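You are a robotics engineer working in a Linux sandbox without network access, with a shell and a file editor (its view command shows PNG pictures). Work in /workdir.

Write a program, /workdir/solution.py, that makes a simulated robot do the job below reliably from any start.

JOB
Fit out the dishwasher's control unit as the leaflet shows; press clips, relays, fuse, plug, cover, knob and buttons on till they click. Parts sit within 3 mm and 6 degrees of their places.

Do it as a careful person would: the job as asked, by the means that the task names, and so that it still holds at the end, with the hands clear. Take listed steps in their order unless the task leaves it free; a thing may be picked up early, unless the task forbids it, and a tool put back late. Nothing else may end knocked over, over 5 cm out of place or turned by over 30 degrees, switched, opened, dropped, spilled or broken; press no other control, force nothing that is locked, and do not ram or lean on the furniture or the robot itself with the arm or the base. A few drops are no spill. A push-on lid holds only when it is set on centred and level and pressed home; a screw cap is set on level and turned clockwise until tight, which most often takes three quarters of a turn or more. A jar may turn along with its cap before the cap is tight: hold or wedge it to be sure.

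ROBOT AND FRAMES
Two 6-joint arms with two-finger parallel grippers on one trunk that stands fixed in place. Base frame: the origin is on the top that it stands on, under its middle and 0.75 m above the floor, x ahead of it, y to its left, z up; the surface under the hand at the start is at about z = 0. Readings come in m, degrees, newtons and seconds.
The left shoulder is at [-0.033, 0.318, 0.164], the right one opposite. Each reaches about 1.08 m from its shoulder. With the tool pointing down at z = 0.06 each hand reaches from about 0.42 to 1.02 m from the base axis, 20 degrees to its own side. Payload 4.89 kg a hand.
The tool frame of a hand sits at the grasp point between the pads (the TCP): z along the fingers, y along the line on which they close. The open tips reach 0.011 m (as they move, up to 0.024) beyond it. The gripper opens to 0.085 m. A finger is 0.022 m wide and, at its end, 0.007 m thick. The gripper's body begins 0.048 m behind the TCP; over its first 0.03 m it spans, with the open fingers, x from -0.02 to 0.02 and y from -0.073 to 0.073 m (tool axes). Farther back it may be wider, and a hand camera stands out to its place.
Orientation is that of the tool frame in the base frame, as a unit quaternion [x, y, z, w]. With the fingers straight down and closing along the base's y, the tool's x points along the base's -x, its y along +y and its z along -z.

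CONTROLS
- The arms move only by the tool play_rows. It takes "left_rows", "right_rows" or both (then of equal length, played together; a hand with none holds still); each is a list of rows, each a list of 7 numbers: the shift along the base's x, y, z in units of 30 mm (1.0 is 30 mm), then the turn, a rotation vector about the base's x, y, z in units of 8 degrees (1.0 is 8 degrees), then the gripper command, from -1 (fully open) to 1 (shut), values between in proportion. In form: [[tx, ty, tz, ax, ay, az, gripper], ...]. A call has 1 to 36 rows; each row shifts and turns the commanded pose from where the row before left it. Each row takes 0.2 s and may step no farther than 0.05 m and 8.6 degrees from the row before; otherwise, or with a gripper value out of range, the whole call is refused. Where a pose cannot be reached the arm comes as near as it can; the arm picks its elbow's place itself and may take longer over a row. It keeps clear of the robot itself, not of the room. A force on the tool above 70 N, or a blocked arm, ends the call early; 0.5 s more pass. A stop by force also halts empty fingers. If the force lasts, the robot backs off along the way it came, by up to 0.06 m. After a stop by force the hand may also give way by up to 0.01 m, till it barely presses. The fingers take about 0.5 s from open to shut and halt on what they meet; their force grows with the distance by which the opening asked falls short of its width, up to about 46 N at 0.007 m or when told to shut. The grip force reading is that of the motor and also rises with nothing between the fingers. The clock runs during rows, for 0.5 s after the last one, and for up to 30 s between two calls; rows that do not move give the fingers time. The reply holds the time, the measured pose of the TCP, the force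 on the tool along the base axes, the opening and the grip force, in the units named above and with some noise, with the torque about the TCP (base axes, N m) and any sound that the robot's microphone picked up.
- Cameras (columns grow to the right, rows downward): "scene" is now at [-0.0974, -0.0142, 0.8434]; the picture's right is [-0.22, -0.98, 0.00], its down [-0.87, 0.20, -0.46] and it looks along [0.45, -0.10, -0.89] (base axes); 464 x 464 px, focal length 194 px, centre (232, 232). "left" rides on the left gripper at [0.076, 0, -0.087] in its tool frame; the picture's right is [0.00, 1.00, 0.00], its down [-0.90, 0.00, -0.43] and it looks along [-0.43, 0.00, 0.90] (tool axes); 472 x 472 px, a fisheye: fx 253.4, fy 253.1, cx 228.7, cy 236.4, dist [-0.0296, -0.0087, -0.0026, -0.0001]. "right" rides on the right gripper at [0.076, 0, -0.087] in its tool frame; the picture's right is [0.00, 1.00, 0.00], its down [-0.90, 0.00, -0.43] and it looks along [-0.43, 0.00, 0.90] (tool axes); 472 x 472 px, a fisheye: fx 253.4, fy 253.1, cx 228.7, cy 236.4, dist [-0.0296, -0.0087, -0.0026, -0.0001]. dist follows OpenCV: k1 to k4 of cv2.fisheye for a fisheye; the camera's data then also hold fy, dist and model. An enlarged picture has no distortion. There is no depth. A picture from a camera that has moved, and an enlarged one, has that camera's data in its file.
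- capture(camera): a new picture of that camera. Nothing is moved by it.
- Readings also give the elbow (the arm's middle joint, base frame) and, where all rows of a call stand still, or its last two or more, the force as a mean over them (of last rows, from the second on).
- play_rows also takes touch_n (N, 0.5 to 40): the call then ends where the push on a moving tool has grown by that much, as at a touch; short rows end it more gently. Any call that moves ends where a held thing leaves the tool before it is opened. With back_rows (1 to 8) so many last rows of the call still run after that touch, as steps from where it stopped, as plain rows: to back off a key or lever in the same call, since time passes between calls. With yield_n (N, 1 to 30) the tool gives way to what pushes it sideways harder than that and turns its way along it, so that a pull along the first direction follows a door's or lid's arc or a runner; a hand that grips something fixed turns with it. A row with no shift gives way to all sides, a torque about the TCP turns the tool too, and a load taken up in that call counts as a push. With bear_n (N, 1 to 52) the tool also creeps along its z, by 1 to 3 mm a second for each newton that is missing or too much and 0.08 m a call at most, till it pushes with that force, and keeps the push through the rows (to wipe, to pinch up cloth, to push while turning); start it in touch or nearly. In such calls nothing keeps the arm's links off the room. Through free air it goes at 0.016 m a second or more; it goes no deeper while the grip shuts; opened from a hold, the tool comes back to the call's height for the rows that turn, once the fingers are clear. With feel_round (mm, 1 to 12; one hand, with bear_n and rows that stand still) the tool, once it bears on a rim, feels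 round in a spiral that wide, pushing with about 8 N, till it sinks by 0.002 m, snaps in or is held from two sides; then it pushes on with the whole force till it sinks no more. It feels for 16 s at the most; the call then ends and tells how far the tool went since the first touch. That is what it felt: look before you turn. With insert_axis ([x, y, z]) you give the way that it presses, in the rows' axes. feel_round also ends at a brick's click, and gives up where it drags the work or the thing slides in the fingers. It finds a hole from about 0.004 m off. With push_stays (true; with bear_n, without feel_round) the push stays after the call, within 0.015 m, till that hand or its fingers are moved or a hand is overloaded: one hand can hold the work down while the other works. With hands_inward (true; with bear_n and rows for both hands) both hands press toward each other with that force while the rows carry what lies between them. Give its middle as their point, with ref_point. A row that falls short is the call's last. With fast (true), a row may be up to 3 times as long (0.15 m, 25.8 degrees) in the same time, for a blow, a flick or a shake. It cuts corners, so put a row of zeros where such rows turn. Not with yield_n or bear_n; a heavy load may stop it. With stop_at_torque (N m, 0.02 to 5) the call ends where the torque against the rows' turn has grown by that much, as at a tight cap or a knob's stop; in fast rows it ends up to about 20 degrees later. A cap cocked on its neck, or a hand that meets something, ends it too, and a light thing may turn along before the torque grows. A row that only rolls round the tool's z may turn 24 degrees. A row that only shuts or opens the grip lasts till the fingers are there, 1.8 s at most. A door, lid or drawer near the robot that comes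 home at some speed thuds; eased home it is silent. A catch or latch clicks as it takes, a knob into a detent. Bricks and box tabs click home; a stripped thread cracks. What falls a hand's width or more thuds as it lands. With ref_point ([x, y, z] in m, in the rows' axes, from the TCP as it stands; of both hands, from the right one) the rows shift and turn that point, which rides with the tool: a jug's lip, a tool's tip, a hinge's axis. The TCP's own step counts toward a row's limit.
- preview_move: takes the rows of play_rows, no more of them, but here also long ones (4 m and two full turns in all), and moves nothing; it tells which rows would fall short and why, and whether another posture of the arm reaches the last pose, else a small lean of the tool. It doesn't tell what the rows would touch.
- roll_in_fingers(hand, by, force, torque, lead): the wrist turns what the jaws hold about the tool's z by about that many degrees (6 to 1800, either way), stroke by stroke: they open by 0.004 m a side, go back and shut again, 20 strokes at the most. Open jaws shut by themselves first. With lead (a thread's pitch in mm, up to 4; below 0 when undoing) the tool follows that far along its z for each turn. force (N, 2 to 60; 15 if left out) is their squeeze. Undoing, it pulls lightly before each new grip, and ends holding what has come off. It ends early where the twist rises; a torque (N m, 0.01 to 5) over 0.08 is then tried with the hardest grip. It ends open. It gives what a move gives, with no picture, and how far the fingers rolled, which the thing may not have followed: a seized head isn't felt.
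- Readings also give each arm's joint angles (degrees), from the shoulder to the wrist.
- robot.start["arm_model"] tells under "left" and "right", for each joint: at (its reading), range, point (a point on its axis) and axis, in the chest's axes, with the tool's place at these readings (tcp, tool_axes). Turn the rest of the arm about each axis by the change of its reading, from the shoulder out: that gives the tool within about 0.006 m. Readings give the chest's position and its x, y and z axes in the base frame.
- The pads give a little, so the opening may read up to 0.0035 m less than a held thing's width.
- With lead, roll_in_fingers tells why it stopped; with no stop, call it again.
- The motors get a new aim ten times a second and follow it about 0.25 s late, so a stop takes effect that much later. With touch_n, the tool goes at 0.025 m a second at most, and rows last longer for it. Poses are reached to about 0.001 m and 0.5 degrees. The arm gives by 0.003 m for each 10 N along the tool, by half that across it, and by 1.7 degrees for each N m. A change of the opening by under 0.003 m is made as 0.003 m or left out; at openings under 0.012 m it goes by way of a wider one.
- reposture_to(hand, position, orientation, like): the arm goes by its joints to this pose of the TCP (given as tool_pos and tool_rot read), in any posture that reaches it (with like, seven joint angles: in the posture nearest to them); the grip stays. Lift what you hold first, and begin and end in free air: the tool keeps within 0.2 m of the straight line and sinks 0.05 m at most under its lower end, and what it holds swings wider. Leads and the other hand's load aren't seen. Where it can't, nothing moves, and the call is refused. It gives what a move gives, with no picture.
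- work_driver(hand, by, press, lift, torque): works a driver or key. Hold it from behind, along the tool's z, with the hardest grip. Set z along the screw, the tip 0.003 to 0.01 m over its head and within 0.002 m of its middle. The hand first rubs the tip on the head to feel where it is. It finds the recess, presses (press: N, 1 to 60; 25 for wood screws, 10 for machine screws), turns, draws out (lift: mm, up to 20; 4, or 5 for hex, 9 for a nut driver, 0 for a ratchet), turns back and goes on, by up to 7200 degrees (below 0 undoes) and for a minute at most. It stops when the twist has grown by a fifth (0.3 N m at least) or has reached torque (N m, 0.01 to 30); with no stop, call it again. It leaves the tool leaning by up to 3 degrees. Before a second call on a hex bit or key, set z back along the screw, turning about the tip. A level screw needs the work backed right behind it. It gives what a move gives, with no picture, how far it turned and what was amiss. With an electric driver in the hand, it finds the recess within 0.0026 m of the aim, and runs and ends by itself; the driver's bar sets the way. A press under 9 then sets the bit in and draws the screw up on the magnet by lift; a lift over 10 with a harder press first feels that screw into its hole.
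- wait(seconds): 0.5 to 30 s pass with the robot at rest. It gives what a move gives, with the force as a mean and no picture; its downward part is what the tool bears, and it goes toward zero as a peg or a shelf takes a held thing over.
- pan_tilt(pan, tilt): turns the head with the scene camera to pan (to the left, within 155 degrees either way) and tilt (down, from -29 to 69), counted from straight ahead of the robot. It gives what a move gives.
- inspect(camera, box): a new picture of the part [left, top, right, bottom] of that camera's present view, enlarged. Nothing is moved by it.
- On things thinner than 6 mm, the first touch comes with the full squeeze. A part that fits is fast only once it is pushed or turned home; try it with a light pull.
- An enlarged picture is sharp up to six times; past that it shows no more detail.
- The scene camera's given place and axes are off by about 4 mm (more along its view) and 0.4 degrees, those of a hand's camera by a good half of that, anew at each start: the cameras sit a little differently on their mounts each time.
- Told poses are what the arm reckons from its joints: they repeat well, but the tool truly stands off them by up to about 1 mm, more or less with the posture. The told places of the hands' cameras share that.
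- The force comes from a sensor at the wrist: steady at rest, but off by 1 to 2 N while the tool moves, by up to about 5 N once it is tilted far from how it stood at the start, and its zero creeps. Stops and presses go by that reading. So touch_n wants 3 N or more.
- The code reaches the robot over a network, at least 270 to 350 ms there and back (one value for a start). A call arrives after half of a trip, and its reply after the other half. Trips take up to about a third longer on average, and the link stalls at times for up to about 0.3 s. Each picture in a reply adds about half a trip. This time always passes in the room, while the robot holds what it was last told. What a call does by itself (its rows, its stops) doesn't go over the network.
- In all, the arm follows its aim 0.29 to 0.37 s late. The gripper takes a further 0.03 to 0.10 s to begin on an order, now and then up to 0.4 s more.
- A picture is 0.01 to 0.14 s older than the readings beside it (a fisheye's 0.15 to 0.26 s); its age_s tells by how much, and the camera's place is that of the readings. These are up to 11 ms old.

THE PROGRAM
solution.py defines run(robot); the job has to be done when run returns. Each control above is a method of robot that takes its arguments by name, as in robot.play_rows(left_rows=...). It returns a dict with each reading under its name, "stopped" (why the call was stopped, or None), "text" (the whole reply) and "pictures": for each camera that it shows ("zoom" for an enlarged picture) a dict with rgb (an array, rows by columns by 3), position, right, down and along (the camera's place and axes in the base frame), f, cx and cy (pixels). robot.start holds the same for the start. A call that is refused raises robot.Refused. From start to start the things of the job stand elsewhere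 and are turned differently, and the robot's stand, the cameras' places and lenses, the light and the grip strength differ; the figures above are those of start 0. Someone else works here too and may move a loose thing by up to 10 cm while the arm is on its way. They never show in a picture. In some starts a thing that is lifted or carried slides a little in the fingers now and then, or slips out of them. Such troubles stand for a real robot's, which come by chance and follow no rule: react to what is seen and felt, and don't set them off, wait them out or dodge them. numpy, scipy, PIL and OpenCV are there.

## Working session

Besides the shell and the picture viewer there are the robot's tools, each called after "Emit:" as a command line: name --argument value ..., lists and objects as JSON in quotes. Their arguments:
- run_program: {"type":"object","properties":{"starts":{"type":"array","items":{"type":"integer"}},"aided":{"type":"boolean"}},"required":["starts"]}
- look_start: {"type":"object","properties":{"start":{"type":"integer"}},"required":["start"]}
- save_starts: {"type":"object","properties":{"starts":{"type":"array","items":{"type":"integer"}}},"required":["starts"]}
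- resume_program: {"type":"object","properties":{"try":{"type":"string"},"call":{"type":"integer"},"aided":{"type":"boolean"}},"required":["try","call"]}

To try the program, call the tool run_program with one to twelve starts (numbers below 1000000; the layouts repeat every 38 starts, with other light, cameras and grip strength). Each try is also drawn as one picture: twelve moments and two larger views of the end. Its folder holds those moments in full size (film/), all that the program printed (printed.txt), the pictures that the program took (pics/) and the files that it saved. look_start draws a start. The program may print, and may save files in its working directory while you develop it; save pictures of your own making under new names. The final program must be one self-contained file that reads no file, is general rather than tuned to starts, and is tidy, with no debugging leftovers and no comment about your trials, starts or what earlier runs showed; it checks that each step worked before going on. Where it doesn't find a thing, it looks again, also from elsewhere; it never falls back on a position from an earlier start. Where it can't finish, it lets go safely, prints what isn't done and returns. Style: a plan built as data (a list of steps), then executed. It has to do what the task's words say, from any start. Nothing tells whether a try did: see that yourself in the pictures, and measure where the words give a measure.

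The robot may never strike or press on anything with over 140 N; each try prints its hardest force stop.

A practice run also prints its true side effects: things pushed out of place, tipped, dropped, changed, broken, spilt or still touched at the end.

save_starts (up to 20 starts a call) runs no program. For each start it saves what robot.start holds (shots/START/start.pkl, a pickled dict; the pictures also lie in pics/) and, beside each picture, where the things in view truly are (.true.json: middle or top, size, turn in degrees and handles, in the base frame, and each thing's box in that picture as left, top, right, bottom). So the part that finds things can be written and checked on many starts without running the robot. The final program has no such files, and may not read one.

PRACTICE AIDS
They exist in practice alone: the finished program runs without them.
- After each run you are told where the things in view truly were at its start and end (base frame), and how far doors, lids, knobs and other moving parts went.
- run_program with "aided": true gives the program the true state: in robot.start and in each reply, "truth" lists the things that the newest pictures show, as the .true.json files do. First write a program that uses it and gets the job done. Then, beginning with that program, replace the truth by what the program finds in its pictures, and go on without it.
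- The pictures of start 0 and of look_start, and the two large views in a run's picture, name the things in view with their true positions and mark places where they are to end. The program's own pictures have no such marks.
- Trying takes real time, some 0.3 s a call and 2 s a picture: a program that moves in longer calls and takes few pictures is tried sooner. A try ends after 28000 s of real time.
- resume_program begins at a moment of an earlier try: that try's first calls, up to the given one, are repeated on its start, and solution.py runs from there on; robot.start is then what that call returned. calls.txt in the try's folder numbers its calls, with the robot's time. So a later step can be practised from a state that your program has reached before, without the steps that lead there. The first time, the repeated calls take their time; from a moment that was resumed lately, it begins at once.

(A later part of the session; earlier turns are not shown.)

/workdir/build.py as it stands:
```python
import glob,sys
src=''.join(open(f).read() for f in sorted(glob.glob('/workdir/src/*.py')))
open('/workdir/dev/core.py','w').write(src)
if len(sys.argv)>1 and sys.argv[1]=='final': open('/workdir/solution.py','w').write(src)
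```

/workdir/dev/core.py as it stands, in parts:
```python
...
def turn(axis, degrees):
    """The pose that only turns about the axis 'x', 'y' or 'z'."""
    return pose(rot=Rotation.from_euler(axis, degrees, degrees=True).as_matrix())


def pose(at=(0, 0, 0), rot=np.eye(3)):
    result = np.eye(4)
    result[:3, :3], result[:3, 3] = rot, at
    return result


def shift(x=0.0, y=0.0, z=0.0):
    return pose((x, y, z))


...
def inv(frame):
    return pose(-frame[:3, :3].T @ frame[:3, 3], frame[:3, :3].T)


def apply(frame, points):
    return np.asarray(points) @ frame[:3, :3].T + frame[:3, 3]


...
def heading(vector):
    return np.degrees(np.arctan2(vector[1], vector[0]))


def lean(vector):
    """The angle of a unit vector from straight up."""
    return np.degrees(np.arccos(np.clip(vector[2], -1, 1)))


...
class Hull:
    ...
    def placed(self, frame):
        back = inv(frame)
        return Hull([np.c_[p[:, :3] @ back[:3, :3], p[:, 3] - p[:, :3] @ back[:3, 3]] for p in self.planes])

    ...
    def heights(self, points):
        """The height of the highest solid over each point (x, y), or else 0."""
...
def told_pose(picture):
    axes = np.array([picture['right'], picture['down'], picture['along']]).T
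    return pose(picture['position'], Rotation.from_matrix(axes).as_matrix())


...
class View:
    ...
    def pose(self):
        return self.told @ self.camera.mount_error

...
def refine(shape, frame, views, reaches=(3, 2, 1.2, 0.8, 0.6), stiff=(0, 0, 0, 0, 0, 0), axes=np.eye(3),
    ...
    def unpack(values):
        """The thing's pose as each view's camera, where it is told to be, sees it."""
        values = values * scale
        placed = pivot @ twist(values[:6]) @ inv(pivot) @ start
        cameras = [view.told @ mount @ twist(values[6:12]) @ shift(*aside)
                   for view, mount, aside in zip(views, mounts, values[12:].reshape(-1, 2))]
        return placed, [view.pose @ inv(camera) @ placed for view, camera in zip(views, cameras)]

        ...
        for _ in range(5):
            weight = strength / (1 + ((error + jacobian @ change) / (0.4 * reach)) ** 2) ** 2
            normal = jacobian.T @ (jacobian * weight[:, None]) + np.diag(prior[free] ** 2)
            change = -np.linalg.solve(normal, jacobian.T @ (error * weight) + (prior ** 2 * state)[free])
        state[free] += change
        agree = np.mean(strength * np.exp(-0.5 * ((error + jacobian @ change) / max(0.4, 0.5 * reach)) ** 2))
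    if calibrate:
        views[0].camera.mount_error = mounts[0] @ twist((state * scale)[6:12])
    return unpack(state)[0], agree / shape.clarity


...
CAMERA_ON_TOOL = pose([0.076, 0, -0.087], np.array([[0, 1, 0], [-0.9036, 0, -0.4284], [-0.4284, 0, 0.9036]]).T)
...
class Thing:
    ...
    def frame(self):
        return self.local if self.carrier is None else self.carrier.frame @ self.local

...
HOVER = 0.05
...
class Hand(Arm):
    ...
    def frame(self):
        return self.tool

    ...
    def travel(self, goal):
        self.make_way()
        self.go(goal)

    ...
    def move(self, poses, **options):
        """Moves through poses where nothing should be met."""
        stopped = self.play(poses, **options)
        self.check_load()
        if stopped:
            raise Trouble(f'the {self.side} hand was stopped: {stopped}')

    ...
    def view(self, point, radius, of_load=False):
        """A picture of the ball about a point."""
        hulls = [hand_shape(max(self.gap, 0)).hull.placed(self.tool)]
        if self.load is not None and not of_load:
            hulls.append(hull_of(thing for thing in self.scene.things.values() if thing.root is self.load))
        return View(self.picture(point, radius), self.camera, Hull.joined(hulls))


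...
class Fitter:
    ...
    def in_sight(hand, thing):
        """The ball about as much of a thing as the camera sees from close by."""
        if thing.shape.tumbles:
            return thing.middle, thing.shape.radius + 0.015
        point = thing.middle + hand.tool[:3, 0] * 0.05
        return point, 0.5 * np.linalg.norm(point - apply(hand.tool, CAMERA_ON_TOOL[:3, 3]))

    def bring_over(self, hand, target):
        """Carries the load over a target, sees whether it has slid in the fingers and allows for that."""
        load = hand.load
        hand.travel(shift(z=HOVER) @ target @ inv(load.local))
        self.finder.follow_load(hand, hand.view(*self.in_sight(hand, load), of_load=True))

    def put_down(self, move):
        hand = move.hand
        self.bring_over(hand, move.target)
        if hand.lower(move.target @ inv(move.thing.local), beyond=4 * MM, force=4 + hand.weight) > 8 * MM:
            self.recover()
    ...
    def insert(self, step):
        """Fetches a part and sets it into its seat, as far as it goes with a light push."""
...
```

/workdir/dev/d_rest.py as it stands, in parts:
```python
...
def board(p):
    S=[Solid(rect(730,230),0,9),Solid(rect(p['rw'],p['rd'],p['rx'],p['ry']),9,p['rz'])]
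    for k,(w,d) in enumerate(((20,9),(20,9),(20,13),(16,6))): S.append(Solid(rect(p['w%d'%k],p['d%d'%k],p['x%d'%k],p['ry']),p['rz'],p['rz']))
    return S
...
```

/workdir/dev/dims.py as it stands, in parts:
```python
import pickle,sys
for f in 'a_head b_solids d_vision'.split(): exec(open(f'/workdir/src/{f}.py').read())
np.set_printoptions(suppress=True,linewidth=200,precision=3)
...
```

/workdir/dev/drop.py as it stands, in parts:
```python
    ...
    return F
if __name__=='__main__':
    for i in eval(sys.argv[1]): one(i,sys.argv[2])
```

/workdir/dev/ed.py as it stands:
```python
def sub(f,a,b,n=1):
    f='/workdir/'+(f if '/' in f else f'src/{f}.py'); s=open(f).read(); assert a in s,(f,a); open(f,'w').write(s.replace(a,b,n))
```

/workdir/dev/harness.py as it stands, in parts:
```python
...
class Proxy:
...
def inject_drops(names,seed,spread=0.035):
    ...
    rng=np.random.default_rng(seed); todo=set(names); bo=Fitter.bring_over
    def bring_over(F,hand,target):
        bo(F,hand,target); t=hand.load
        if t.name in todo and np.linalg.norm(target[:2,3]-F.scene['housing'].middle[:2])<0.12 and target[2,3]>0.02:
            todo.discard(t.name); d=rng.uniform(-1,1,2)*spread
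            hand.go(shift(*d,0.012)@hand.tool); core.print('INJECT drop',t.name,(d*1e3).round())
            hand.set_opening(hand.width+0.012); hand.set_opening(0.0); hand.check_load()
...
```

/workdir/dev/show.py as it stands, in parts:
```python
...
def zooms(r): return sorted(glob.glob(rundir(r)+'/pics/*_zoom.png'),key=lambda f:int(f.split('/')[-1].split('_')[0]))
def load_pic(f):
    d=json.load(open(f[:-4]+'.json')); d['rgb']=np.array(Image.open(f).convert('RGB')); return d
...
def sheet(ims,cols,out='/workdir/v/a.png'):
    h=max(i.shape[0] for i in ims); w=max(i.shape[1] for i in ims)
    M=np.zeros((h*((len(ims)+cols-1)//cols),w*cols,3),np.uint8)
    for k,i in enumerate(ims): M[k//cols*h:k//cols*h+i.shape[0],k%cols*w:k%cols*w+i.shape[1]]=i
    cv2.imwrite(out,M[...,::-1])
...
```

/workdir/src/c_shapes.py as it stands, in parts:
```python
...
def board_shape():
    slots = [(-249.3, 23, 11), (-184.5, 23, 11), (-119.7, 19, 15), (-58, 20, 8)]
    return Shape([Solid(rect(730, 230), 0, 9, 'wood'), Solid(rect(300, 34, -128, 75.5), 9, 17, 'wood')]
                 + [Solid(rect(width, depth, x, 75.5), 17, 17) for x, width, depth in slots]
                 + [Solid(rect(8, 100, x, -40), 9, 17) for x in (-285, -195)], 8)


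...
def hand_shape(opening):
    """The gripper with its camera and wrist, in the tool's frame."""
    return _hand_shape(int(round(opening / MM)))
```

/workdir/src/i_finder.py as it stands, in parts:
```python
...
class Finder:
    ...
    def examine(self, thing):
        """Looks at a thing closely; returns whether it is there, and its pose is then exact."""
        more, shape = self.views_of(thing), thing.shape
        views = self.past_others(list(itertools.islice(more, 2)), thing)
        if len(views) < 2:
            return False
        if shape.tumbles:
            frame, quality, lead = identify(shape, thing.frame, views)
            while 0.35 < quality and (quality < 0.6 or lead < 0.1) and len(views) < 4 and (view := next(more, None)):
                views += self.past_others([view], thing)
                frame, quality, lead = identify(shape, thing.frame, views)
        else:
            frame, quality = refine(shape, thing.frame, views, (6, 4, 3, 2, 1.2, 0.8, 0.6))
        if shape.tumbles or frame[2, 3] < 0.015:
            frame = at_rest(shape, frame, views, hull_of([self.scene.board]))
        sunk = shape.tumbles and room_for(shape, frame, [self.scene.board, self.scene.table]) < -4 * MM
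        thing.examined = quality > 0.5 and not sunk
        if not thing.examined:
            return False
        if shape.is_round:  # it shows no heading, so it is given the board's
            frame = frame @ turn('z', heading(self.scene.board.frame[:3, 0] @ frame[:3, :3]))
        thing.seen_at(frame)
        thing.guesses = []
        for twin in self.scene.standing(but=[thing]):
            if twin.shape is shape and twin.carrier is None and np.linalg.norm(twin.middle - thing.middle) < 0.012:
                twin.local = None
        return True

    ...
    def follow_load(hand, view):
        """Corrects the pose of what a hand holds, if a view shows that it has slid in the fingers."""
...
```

View /workdir/runs/031_start118/film.png

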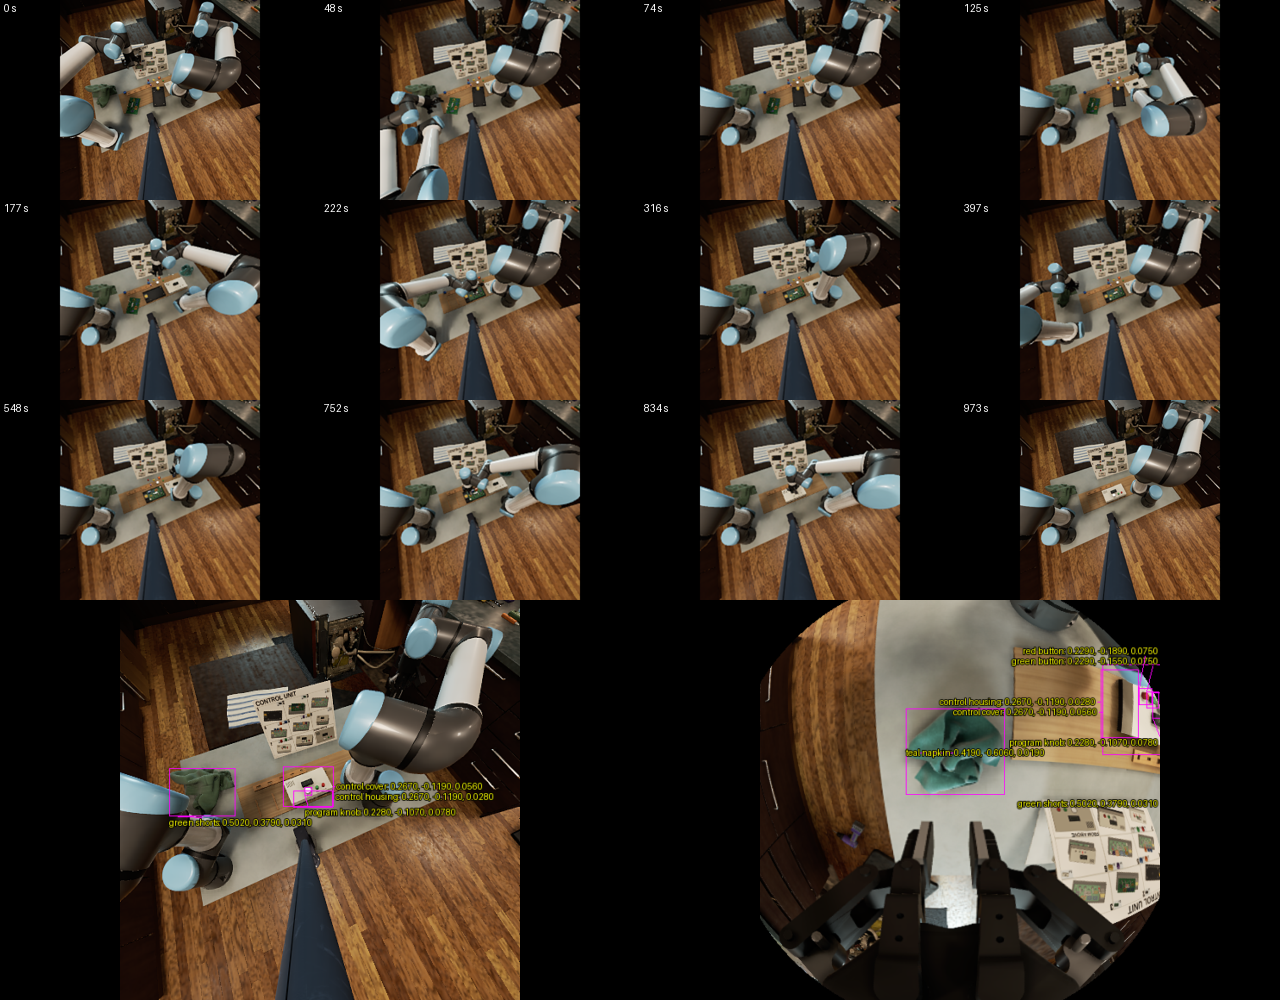

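```bash
cd /workdir/dev; cat > t_calls.py <<'E'
from show import *
def table(run):
    calls=[l.split() for l in open(f'/workdir/runs/{run}/calls.txt')]
    ins=[int(c[0]) for c in calls if c[-1]=='inspect']; z=zooms(run)
    return calls,dict(zip(ins,z))
if __name__=='__main__':
    ims=[]
    for run in sys.argv[1:]:
        calls,pics=table(run); prev=0
        for n,f in pics.items():
            d=load_pic(f)
            if abs(d['position'][2]-0.407)<0.006 and n>40:
                if n-prev>12:
                    before=[m for m in pics if m<n][-2:]
                    print(run,'survey at',n,[(c[0],c[-1][:4]) for c in calls[before[-1]-2:n]])
                    for m in before:
                        e=load_pic(pics[m]); tool=told_pose(e)@inv(CAMERA_ON_TOOL); print('   pic',m,(tool[:3,3]*1e3).round(),'lean',round(lean(-tool[:3,2])))
                        ims.append(cv2.putText(cv2.resize(e['rgb'],(300,300)),f'{run[-3:]} {m}',(5,20),0,.6,(255,255,0),2))
                prev=n
    sheet(ims,4)
E
python t_calls.py 031_start114 031_start147
```

```text
031_start114 survey at 235 [('222', 'play'), ('223', 'insp'), ('224', 'play'), ('225', 'play'), ('226', 'prev'), ('227', 'play'), ('228', 'play'), ('229', 'play'), ('230', 'play'), ('231', 'prev'), ('232', 'play'), ('233', 'prev'), ('234', 'play'), ('235', 'insp')]
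   pic 217 [428. 185.  86.] lean 40
   pic 223 [344. 192.  88.] lean 50
031_start147 survey at 406 [('395', 'play'), ('396', 'insp'), ('397', 'play'), ('398', 'play'), ('399', 'prev'), ('400', 'play'), ('401', 'play'), ('402', 'play'), ('403', 'play'), ('404', 'prev'), ('405', 'play'), ('406', 'insp')]
   pic 390 [ 408. -310.   86.] lean 39
   pic 396 [ 405. -293.   85.] lean 50
031_start147 survey at 454 [('450', 'play'), ('451', 'insp'), ('452', 'prev'), ('453', 'play'), ('454', 'insp')]
   pic 448 [ 484. -364.  100.] lean 0
   pic 451 [ 420. -254.   99.] lean 0
```

View /workdir/v/a.png

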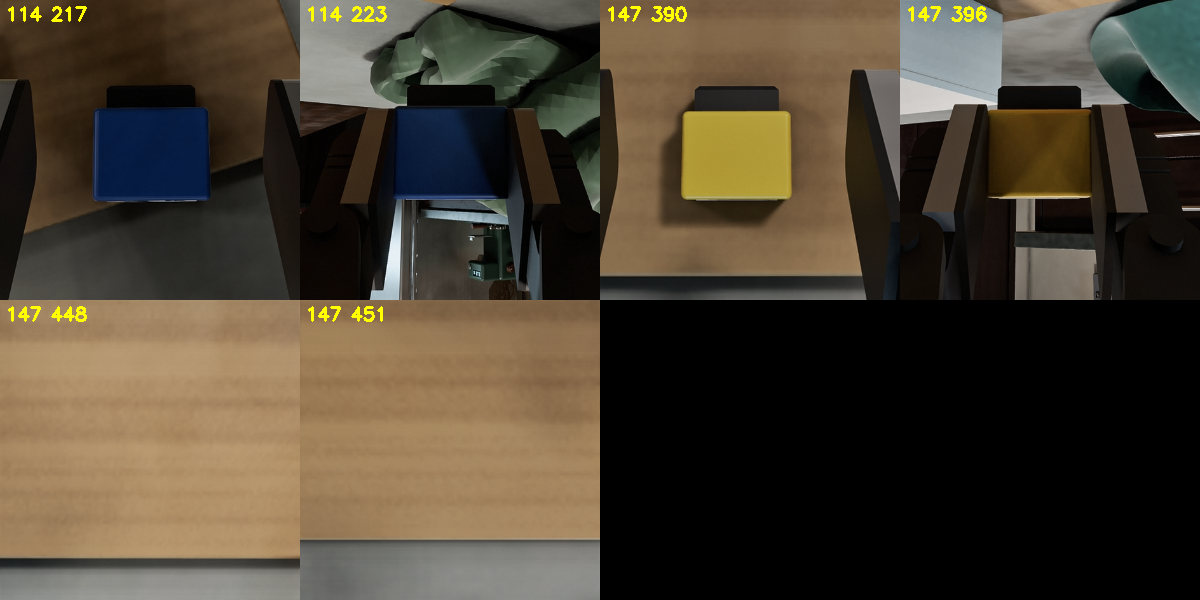

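```bash
cd /workdir && cat > solution.py <<'E'
import numpy as np
def run(robot):
    s=robot.start; side='left' if s['left_tool_pos'][2]<0.2 else 'right'; g=1
    keys=[side+k for k in ('_tool_pos','_force','_ft_torque','_finger_gap')]
    print(side,s['stopped'],[s[k] for k in keys],s[side+'_tool_rot'],s[side+'_joint angles'])
    r=robot.wait(seconds=1); print('rest',[r[k] for k in keys])
    robot.capture(camera='scene')
    f0=np.array(r[side+'_force'])
    for i in range(8):
        r=robot.play_rows(**{side+'_rows':[[0,0,-0.1,0,0,0,1]]+[[0,0,0,0,0,0,1]]*3})
        print([r[k] for k in keys],r['stopped'])
        if np.linalg.norm(r[side+'_force']-f0)>6: break
    for dz in (0.4,0.4):
        r=robot.play_rows(**{side+'_rows':[[0,0,dz,0,0,0,1]]+[[0,0,0,0,0,0,1]]*3}); print('up',[r[k] for k in keys])
E
```

```text
(no output)
```

Emit:
resume_program --try "031_start114" --call 224

```text
start 114: the program ran to its end; ended at 412 s after 5 calls; force stops 0; side effects: control relay0 is still touched; picture: runs/032_start114/film.png
truly, at the start (base frame, m): control housing middle [0.268, -0.12, 0.028], turned -90.0 degrees; circuit card middle [0.263, 0.145, 0.044], turned 93.0 degrees; white clip middle [0.356, -0.372, 0.016], turned 59.0 degrees; white clip middle [0.434, -0.37, 0.007], turned -37.0 degrees; blue relay middle [0.413, 0.189, 0.018], turned 73.0 degrees; blue relay middle [0.469, -0.082, 0.009], turned -68.0 degrees; orange relay middle [0.452, -0.188, 0.011], turned 105.0 degrees; fuse middle [0.471, -0.008, 0.007], turned 65.0 degrees; coding plug middle [0.385, -0.128, 0.023], turned -90.0 degrees; control cover middle [0.268, -0.375, 0.036], turned -90.0 degrees; program knob middle [0.385, -0.21, 0.019], turned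 -90.0 degrees; green button middle [0.385, -0.28, 0.017], turned -90.0 degrees; red button middle [0.452, -0.312, 0.008], turned -47.0 degrees; teal napkin middle [0.42, -0.605, 0.019], its own corners [[0.491, -0.613, 0.002], [0.465, -0.687, 0.001], [0.424, -0.636, 0.049], [0.442, -0.522, 0.001]], 26% lying open; control unit parts board middle [0.31, -0.13, 0.009], turned -90.0 degrees; control unit leaflet middle [0.62, -0.128, 0.133], turned -88.0 degrees
truly, at the end (base frame, m): control housing middle [0.268, -0.121, 0.028], turned -90.0 degrees; circuit card middle [0.268, -0.138, 0.051], turned -90.0 degrees; white clip middle [0.224, -0.064, 0.034], turned 54.0 degrees; white clip middle [0.312, -0.212, 0.034], turned -32.0 degrees; blue relay middle [0.358, 0.198, 0.059], turned 120.0 degrees; blue relay middle [0.3, -0.08, 0.041], turned -90.0 degrees; orange relay middle [0.452, -0.188, 0.011], turned 105.0 degrees; fuse middle [0.471, -0.008, 0.007], turned 65.0 degrees; coding plug middle [0.385, -0.128, 0.023], turned -90.0 degrees; control cover middle [0.268, -0.375, 0.036], turned -90.0 degrees; program knob middle [0.385, -0.21, 0.019], turned -90.0 degrees; green button middle [0.385, -0.28, 0.017], turned -90.0 degrees; red button middle [0.452, -0.312, 0.008], turned -47.0 degrees; green shorts middle [0.502, 0.379, 0.031], its own corners (two of the hem, then the upper outer ends) [[0.542, 0.425, 0.001], [0.436, 0.406, 0.001], [0.424, 0.394, 0.034], [0.499, 0.484, 0.002]], the middle of its top edge [0.422, 0.344, 0.057], 22% lying open; teal napkin middle [0.42, -0.605, 0.019], its own corners [[0.491, -0.613, 0.002], [0.465, -0.687, 0.001], [0.424, -0.636, 0.049], [0.442, -0.522, 0.001]], 26% lying open; control unit parts board middle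 [0.31, -0.13, 0.009], turned -90.0 degrees
left stopped in row 13 (left hand): the force on the tool changed by as much as was asked; the commanded pose now lies on the row's line, as far along as the tool got [[0.3392, 0.1881, 0.0483], [3.3, -3.6, -1.1], [0.23, 0.08, 0.6], 0.0281] [-0.22, 0.823, 0.136, 0.505] [52.4, 31.8, 0.0, 147.4, 193.5, 152.1, 73.8]
rest [[0.3392, 0.1881, 0.0483], [3.5, -3.4, -1.6], [0.24, 0.06, 0.6], 0.0281]
[[0.3397, 0.1886, 0.0463], [5.1, -1.6, 4.5], [-0.05, 0.58, 0.52], 0.0281] None
up [[0.3395, 0.1877, 0.0569], [3.7, -3.5, -2.0], [0.28, 0.01, 0.62], 0.0281]
up [[0.3392, 0.188, 0.069], [3.5, -3.5, -2.2], [0.28, -0.02, 0.61], 0.0281]
```

Emit:
resume_program --try "031_start147" --call 397

```text
start 147: the program ran to its end; ended at 724 s after 6 calls; force stops 0; side effects: control fuse is still touched; picture: runs/033_start147/film.png
truly, at the start (base frame, m): control housing middle [0.199, 0.0, 0.025], turned -18.0 degrees; circuit card middle [0.238, 0.215, 0.044], turned -174.0 degrees; white clip middle [0.416, -0.253, 0.016], turned 5.0 degrees; white clip middle [0.373, -0.312, 0.016], turned -59.0 degrees; blue relay middle [0.422, 0.202, 0.018], turned 71.0 degrees; blue relay middle [0.347, 0.004, 0.018], turned 3.0 degrees; orange relay middle [0.442, -0.157, 0.014], turned -81.0 degrees; fuse middle [0.464, 0.049, 0.007], turned 92.0 degrees; coding plug middle [0.385, -0.028, 0.023], turned -90.0 degrees; control cover middle [0.268, -0.275, 0.036], turned -90.0 degrees; program knob middle [0.385, -0.11, 0.019], turned -90.0 degrees; green button middle [0.385, -0.18, 0.017], turned -90.0 degrees; red button middle [0.454, -0.021, 0.008], turned 43.0 degrees; teal napkin middle [0.419, -0.506, 0.019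], its own corners [[0.491, -0.514, 0.002], [0.465, -0.587, 0.001], [0.424, -0.536, 0.049], [0.442, -0.422, 0.001]], 26% lying open; control unit leaflet middle [0.603, -0.056, 0.133], turned -90.0 degrees; control unit parts board middle [0.31, -0.03, 0.009], turned -90.0 degrees
truly, at the end (base frame, m): control housing middle [0.268, -0.02, 0.028], turned -90.0 degrees; circuit card middle [0.268, -0.037, 0.051], turned -90.0 degrees; white clip middle [0.312, -0.111, 0.034], turned 2.0 degrees; white clip middle [0.224, 0.038, 0.034], turned -61.0 degrees; blue relay middle [0.3, -0.017, 0.041], turned -90.0 degrees; blue relay middle [0.3, 0.021, 0.041], turned 90.0 degrees; orange relay middle [0.3, -0.059, 0.043], turned -90.0 degrees; fuse middle [0.395, -0.309, 0.056], turned -30.0 degrees; coding plug middle [0.385, -0.028, 0.023], turned -90.0 degrees; control cover middle [0.268, -0.275, 0.036], turned -90.0 degrees; program knob middle [0.385, -0.11, 0.019], turned -90.0 degrees; green button middle [0.385, -0.18, 0.017], turned -90.0 degrees; red button middle [0.454, -0.021, 0.008], turned 43.0 degrees; teal napkin middle [0.419, -0.506, 0.019], its own corners [[0.491, -0.514, 0.002], [0.465, -0.587, 0.001], [0.424, -0.536, 0.049], [0.442, -0.422, 0.001]], 26% lying open; control unit parts board middle [0.31, -0.03, 0.009], turned -90.0 degrees; control unit leaflet middle [0.603, -0.056, 0.133], turned -90.0 degrees
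right stopped in row 15 (right hand): the force on the tool changed by as much as was asked; the commanded pose now lies on the row's line, as far along as the tool got [[0.4081, -0.2884, 0.0457], [0.5, 0.8, 2.0], [0.16, -0.03, -0.13], 0.024] [0.726, 0.417, -0.473, 0.275] [21.4, 33.1, 0.0, 104.5, 77.0, 124.9, 162.5]
rest [[0.4071, -0.2882, 0.0455], [0.3, 1.0, -1.0], [-0.08, 0.1, -0.11], 0.024]
[[0.407, -0.2887, 0.043], [-0.8, -0.7, 4.3], [0.48, -0.22, -0.03], 0.024] None
[[0.407, -0.2883, 0.0417], [-0.5, -1.8, 9.3], [0.95, -0.44, -0.2], 0.024] None
up [[0.407, -0.2879, 0.0512], [1.1, 0.6, -1.4], [-0.11, 0.16, -0.22], 0.024]
up [[0.4072, -0.2878, 0.0637], [0.1, 0.8, -1.4], [-0.14, 0.11, -0.07], 0.024]
```

```bash
cd /workdir && cp dev/final_031.py solution.py && ls runs | tail -3
```

```text
031_start151
032_start114
033_start147
```

```bash
cd /workdir/dev && python - <<'E'
from show import *
cases=[('114',[0.3397,0.1886,0.0463],[-0.22,0.823,0.136,0.505],np.subtract([5.1,-1.6,4.5],[3.5,-3.5,-2.2]),np.subtract([-0.05,0.58,0.52],[0.28,-0.02,0.61]),(0.31,-0.13),0.028),
('147',[0.407,-0.2883,0.0417],[0.726,0.417,-0.473,0.275],np.subtract([-0.5,-1.8,9.3],[0.1,0.8,-1.4]),np.subtract([0.95,-0.44,-0.2],[-0.14,0.11,-0.07]),(0.31,-0.03),0.024)]
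for n,p,q,F,T,b,gap in cases:
    tool=pose(p,Rotation.from_quat(q).as_matrix()); r=np.cross(F,T)/(F@F); board=shift(*b)@turn('z',-90); bh=board_shape().hull.placed(board)
    print(n,'F',F,'T',T)
    for z in (0,0.009,0.017,0.024):
        w=p+r+F*(z-p[2]-r[2])/F[2]; print('  z',z,'base',(w*1e3).round(),'tool',(apply(inv(tool),w)*1e3).round(),'ground there',bh.heights(w[None])*1e3)
    pts=apply(tool,hand_shape(gap).corners); i=np.argsort(pts[:,2])[:4]; print('  model lowest',(pts[i]*1e3).round().tolist(),(hand_shape(gap).corners[i]*1e3).round().tolist(),bh.heights(pts[i])*1e3)
E
```

```text
114 F [1.6 1.9 6.7] T [-0.33  0.6  -0.09]
  z 0 base [239. 126.   0.] tool [ 95.  -4. -85.] ground there [9.]
  z 0.009 base [241. 129.   9.] tool [ 85.  -3. -86.] ground there [9.]
  z 0.017 base [243. 131.  17.] tool [ 77.  -2. -87.] ground there [9.]
  z 0.024 base [245. 133.  24.] tool [ 70.  -1. -88.] ground there [9.]
  model lowest [[246.0, 114.0, -7.0], [228.0, 145.0, -7.0], [216.0, 97.0, 11.0], [198.0, 128.0, 11.0]] [[101.0, -18.0, -82.0], [101.0, 18.0, -82.0], [101.0, -18.0, -120.0], [101.0, 18.0, -120.0]] [9. 9. 9. 9.]
147 F [-0.6 -2.6 10.7] T [ 1.09 -0.55 -0.13]
  z 0 base [ 462. -177.    0.] tool [ 88.  -9. -97.] ground there [0.]
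  z 0.009 base [ 461. -179.    9.] tool [ 79.  -8. -99.] ground there [0.]
  z 0.017 base [ 461. -181.   17.] tool [  71.   -7. -100.] ground there [0.]
  z 0.024 base [ 461. -182.   24.] tool [  64.   -7. -101.] ground there [0.]
  model lowest [[450.0, -179.0, -18.0], [481.0, -197.0, -18.0], [467.0, -149.0, -3.0], [498.0, -167.0, -3.0]] [[101.0, -18.0, -82.0], [101.0, 18.0, -82.0], [101.0, -18.0, -120.0], [101.0, 18.0, -120.0]] [0. 0. 0. 0.]
```

View /workdir/runs/033_start147/film.png

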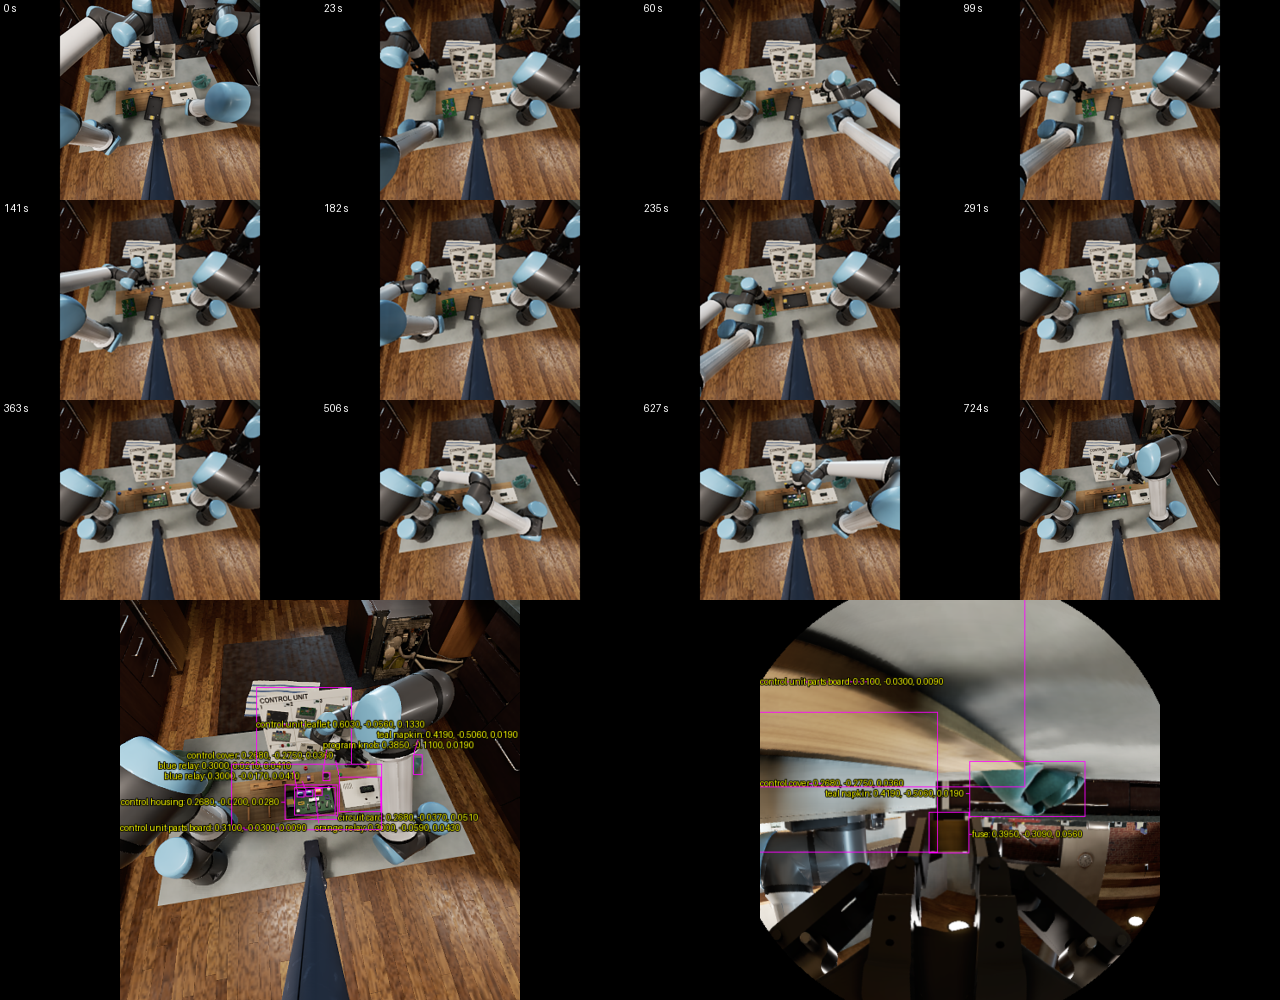

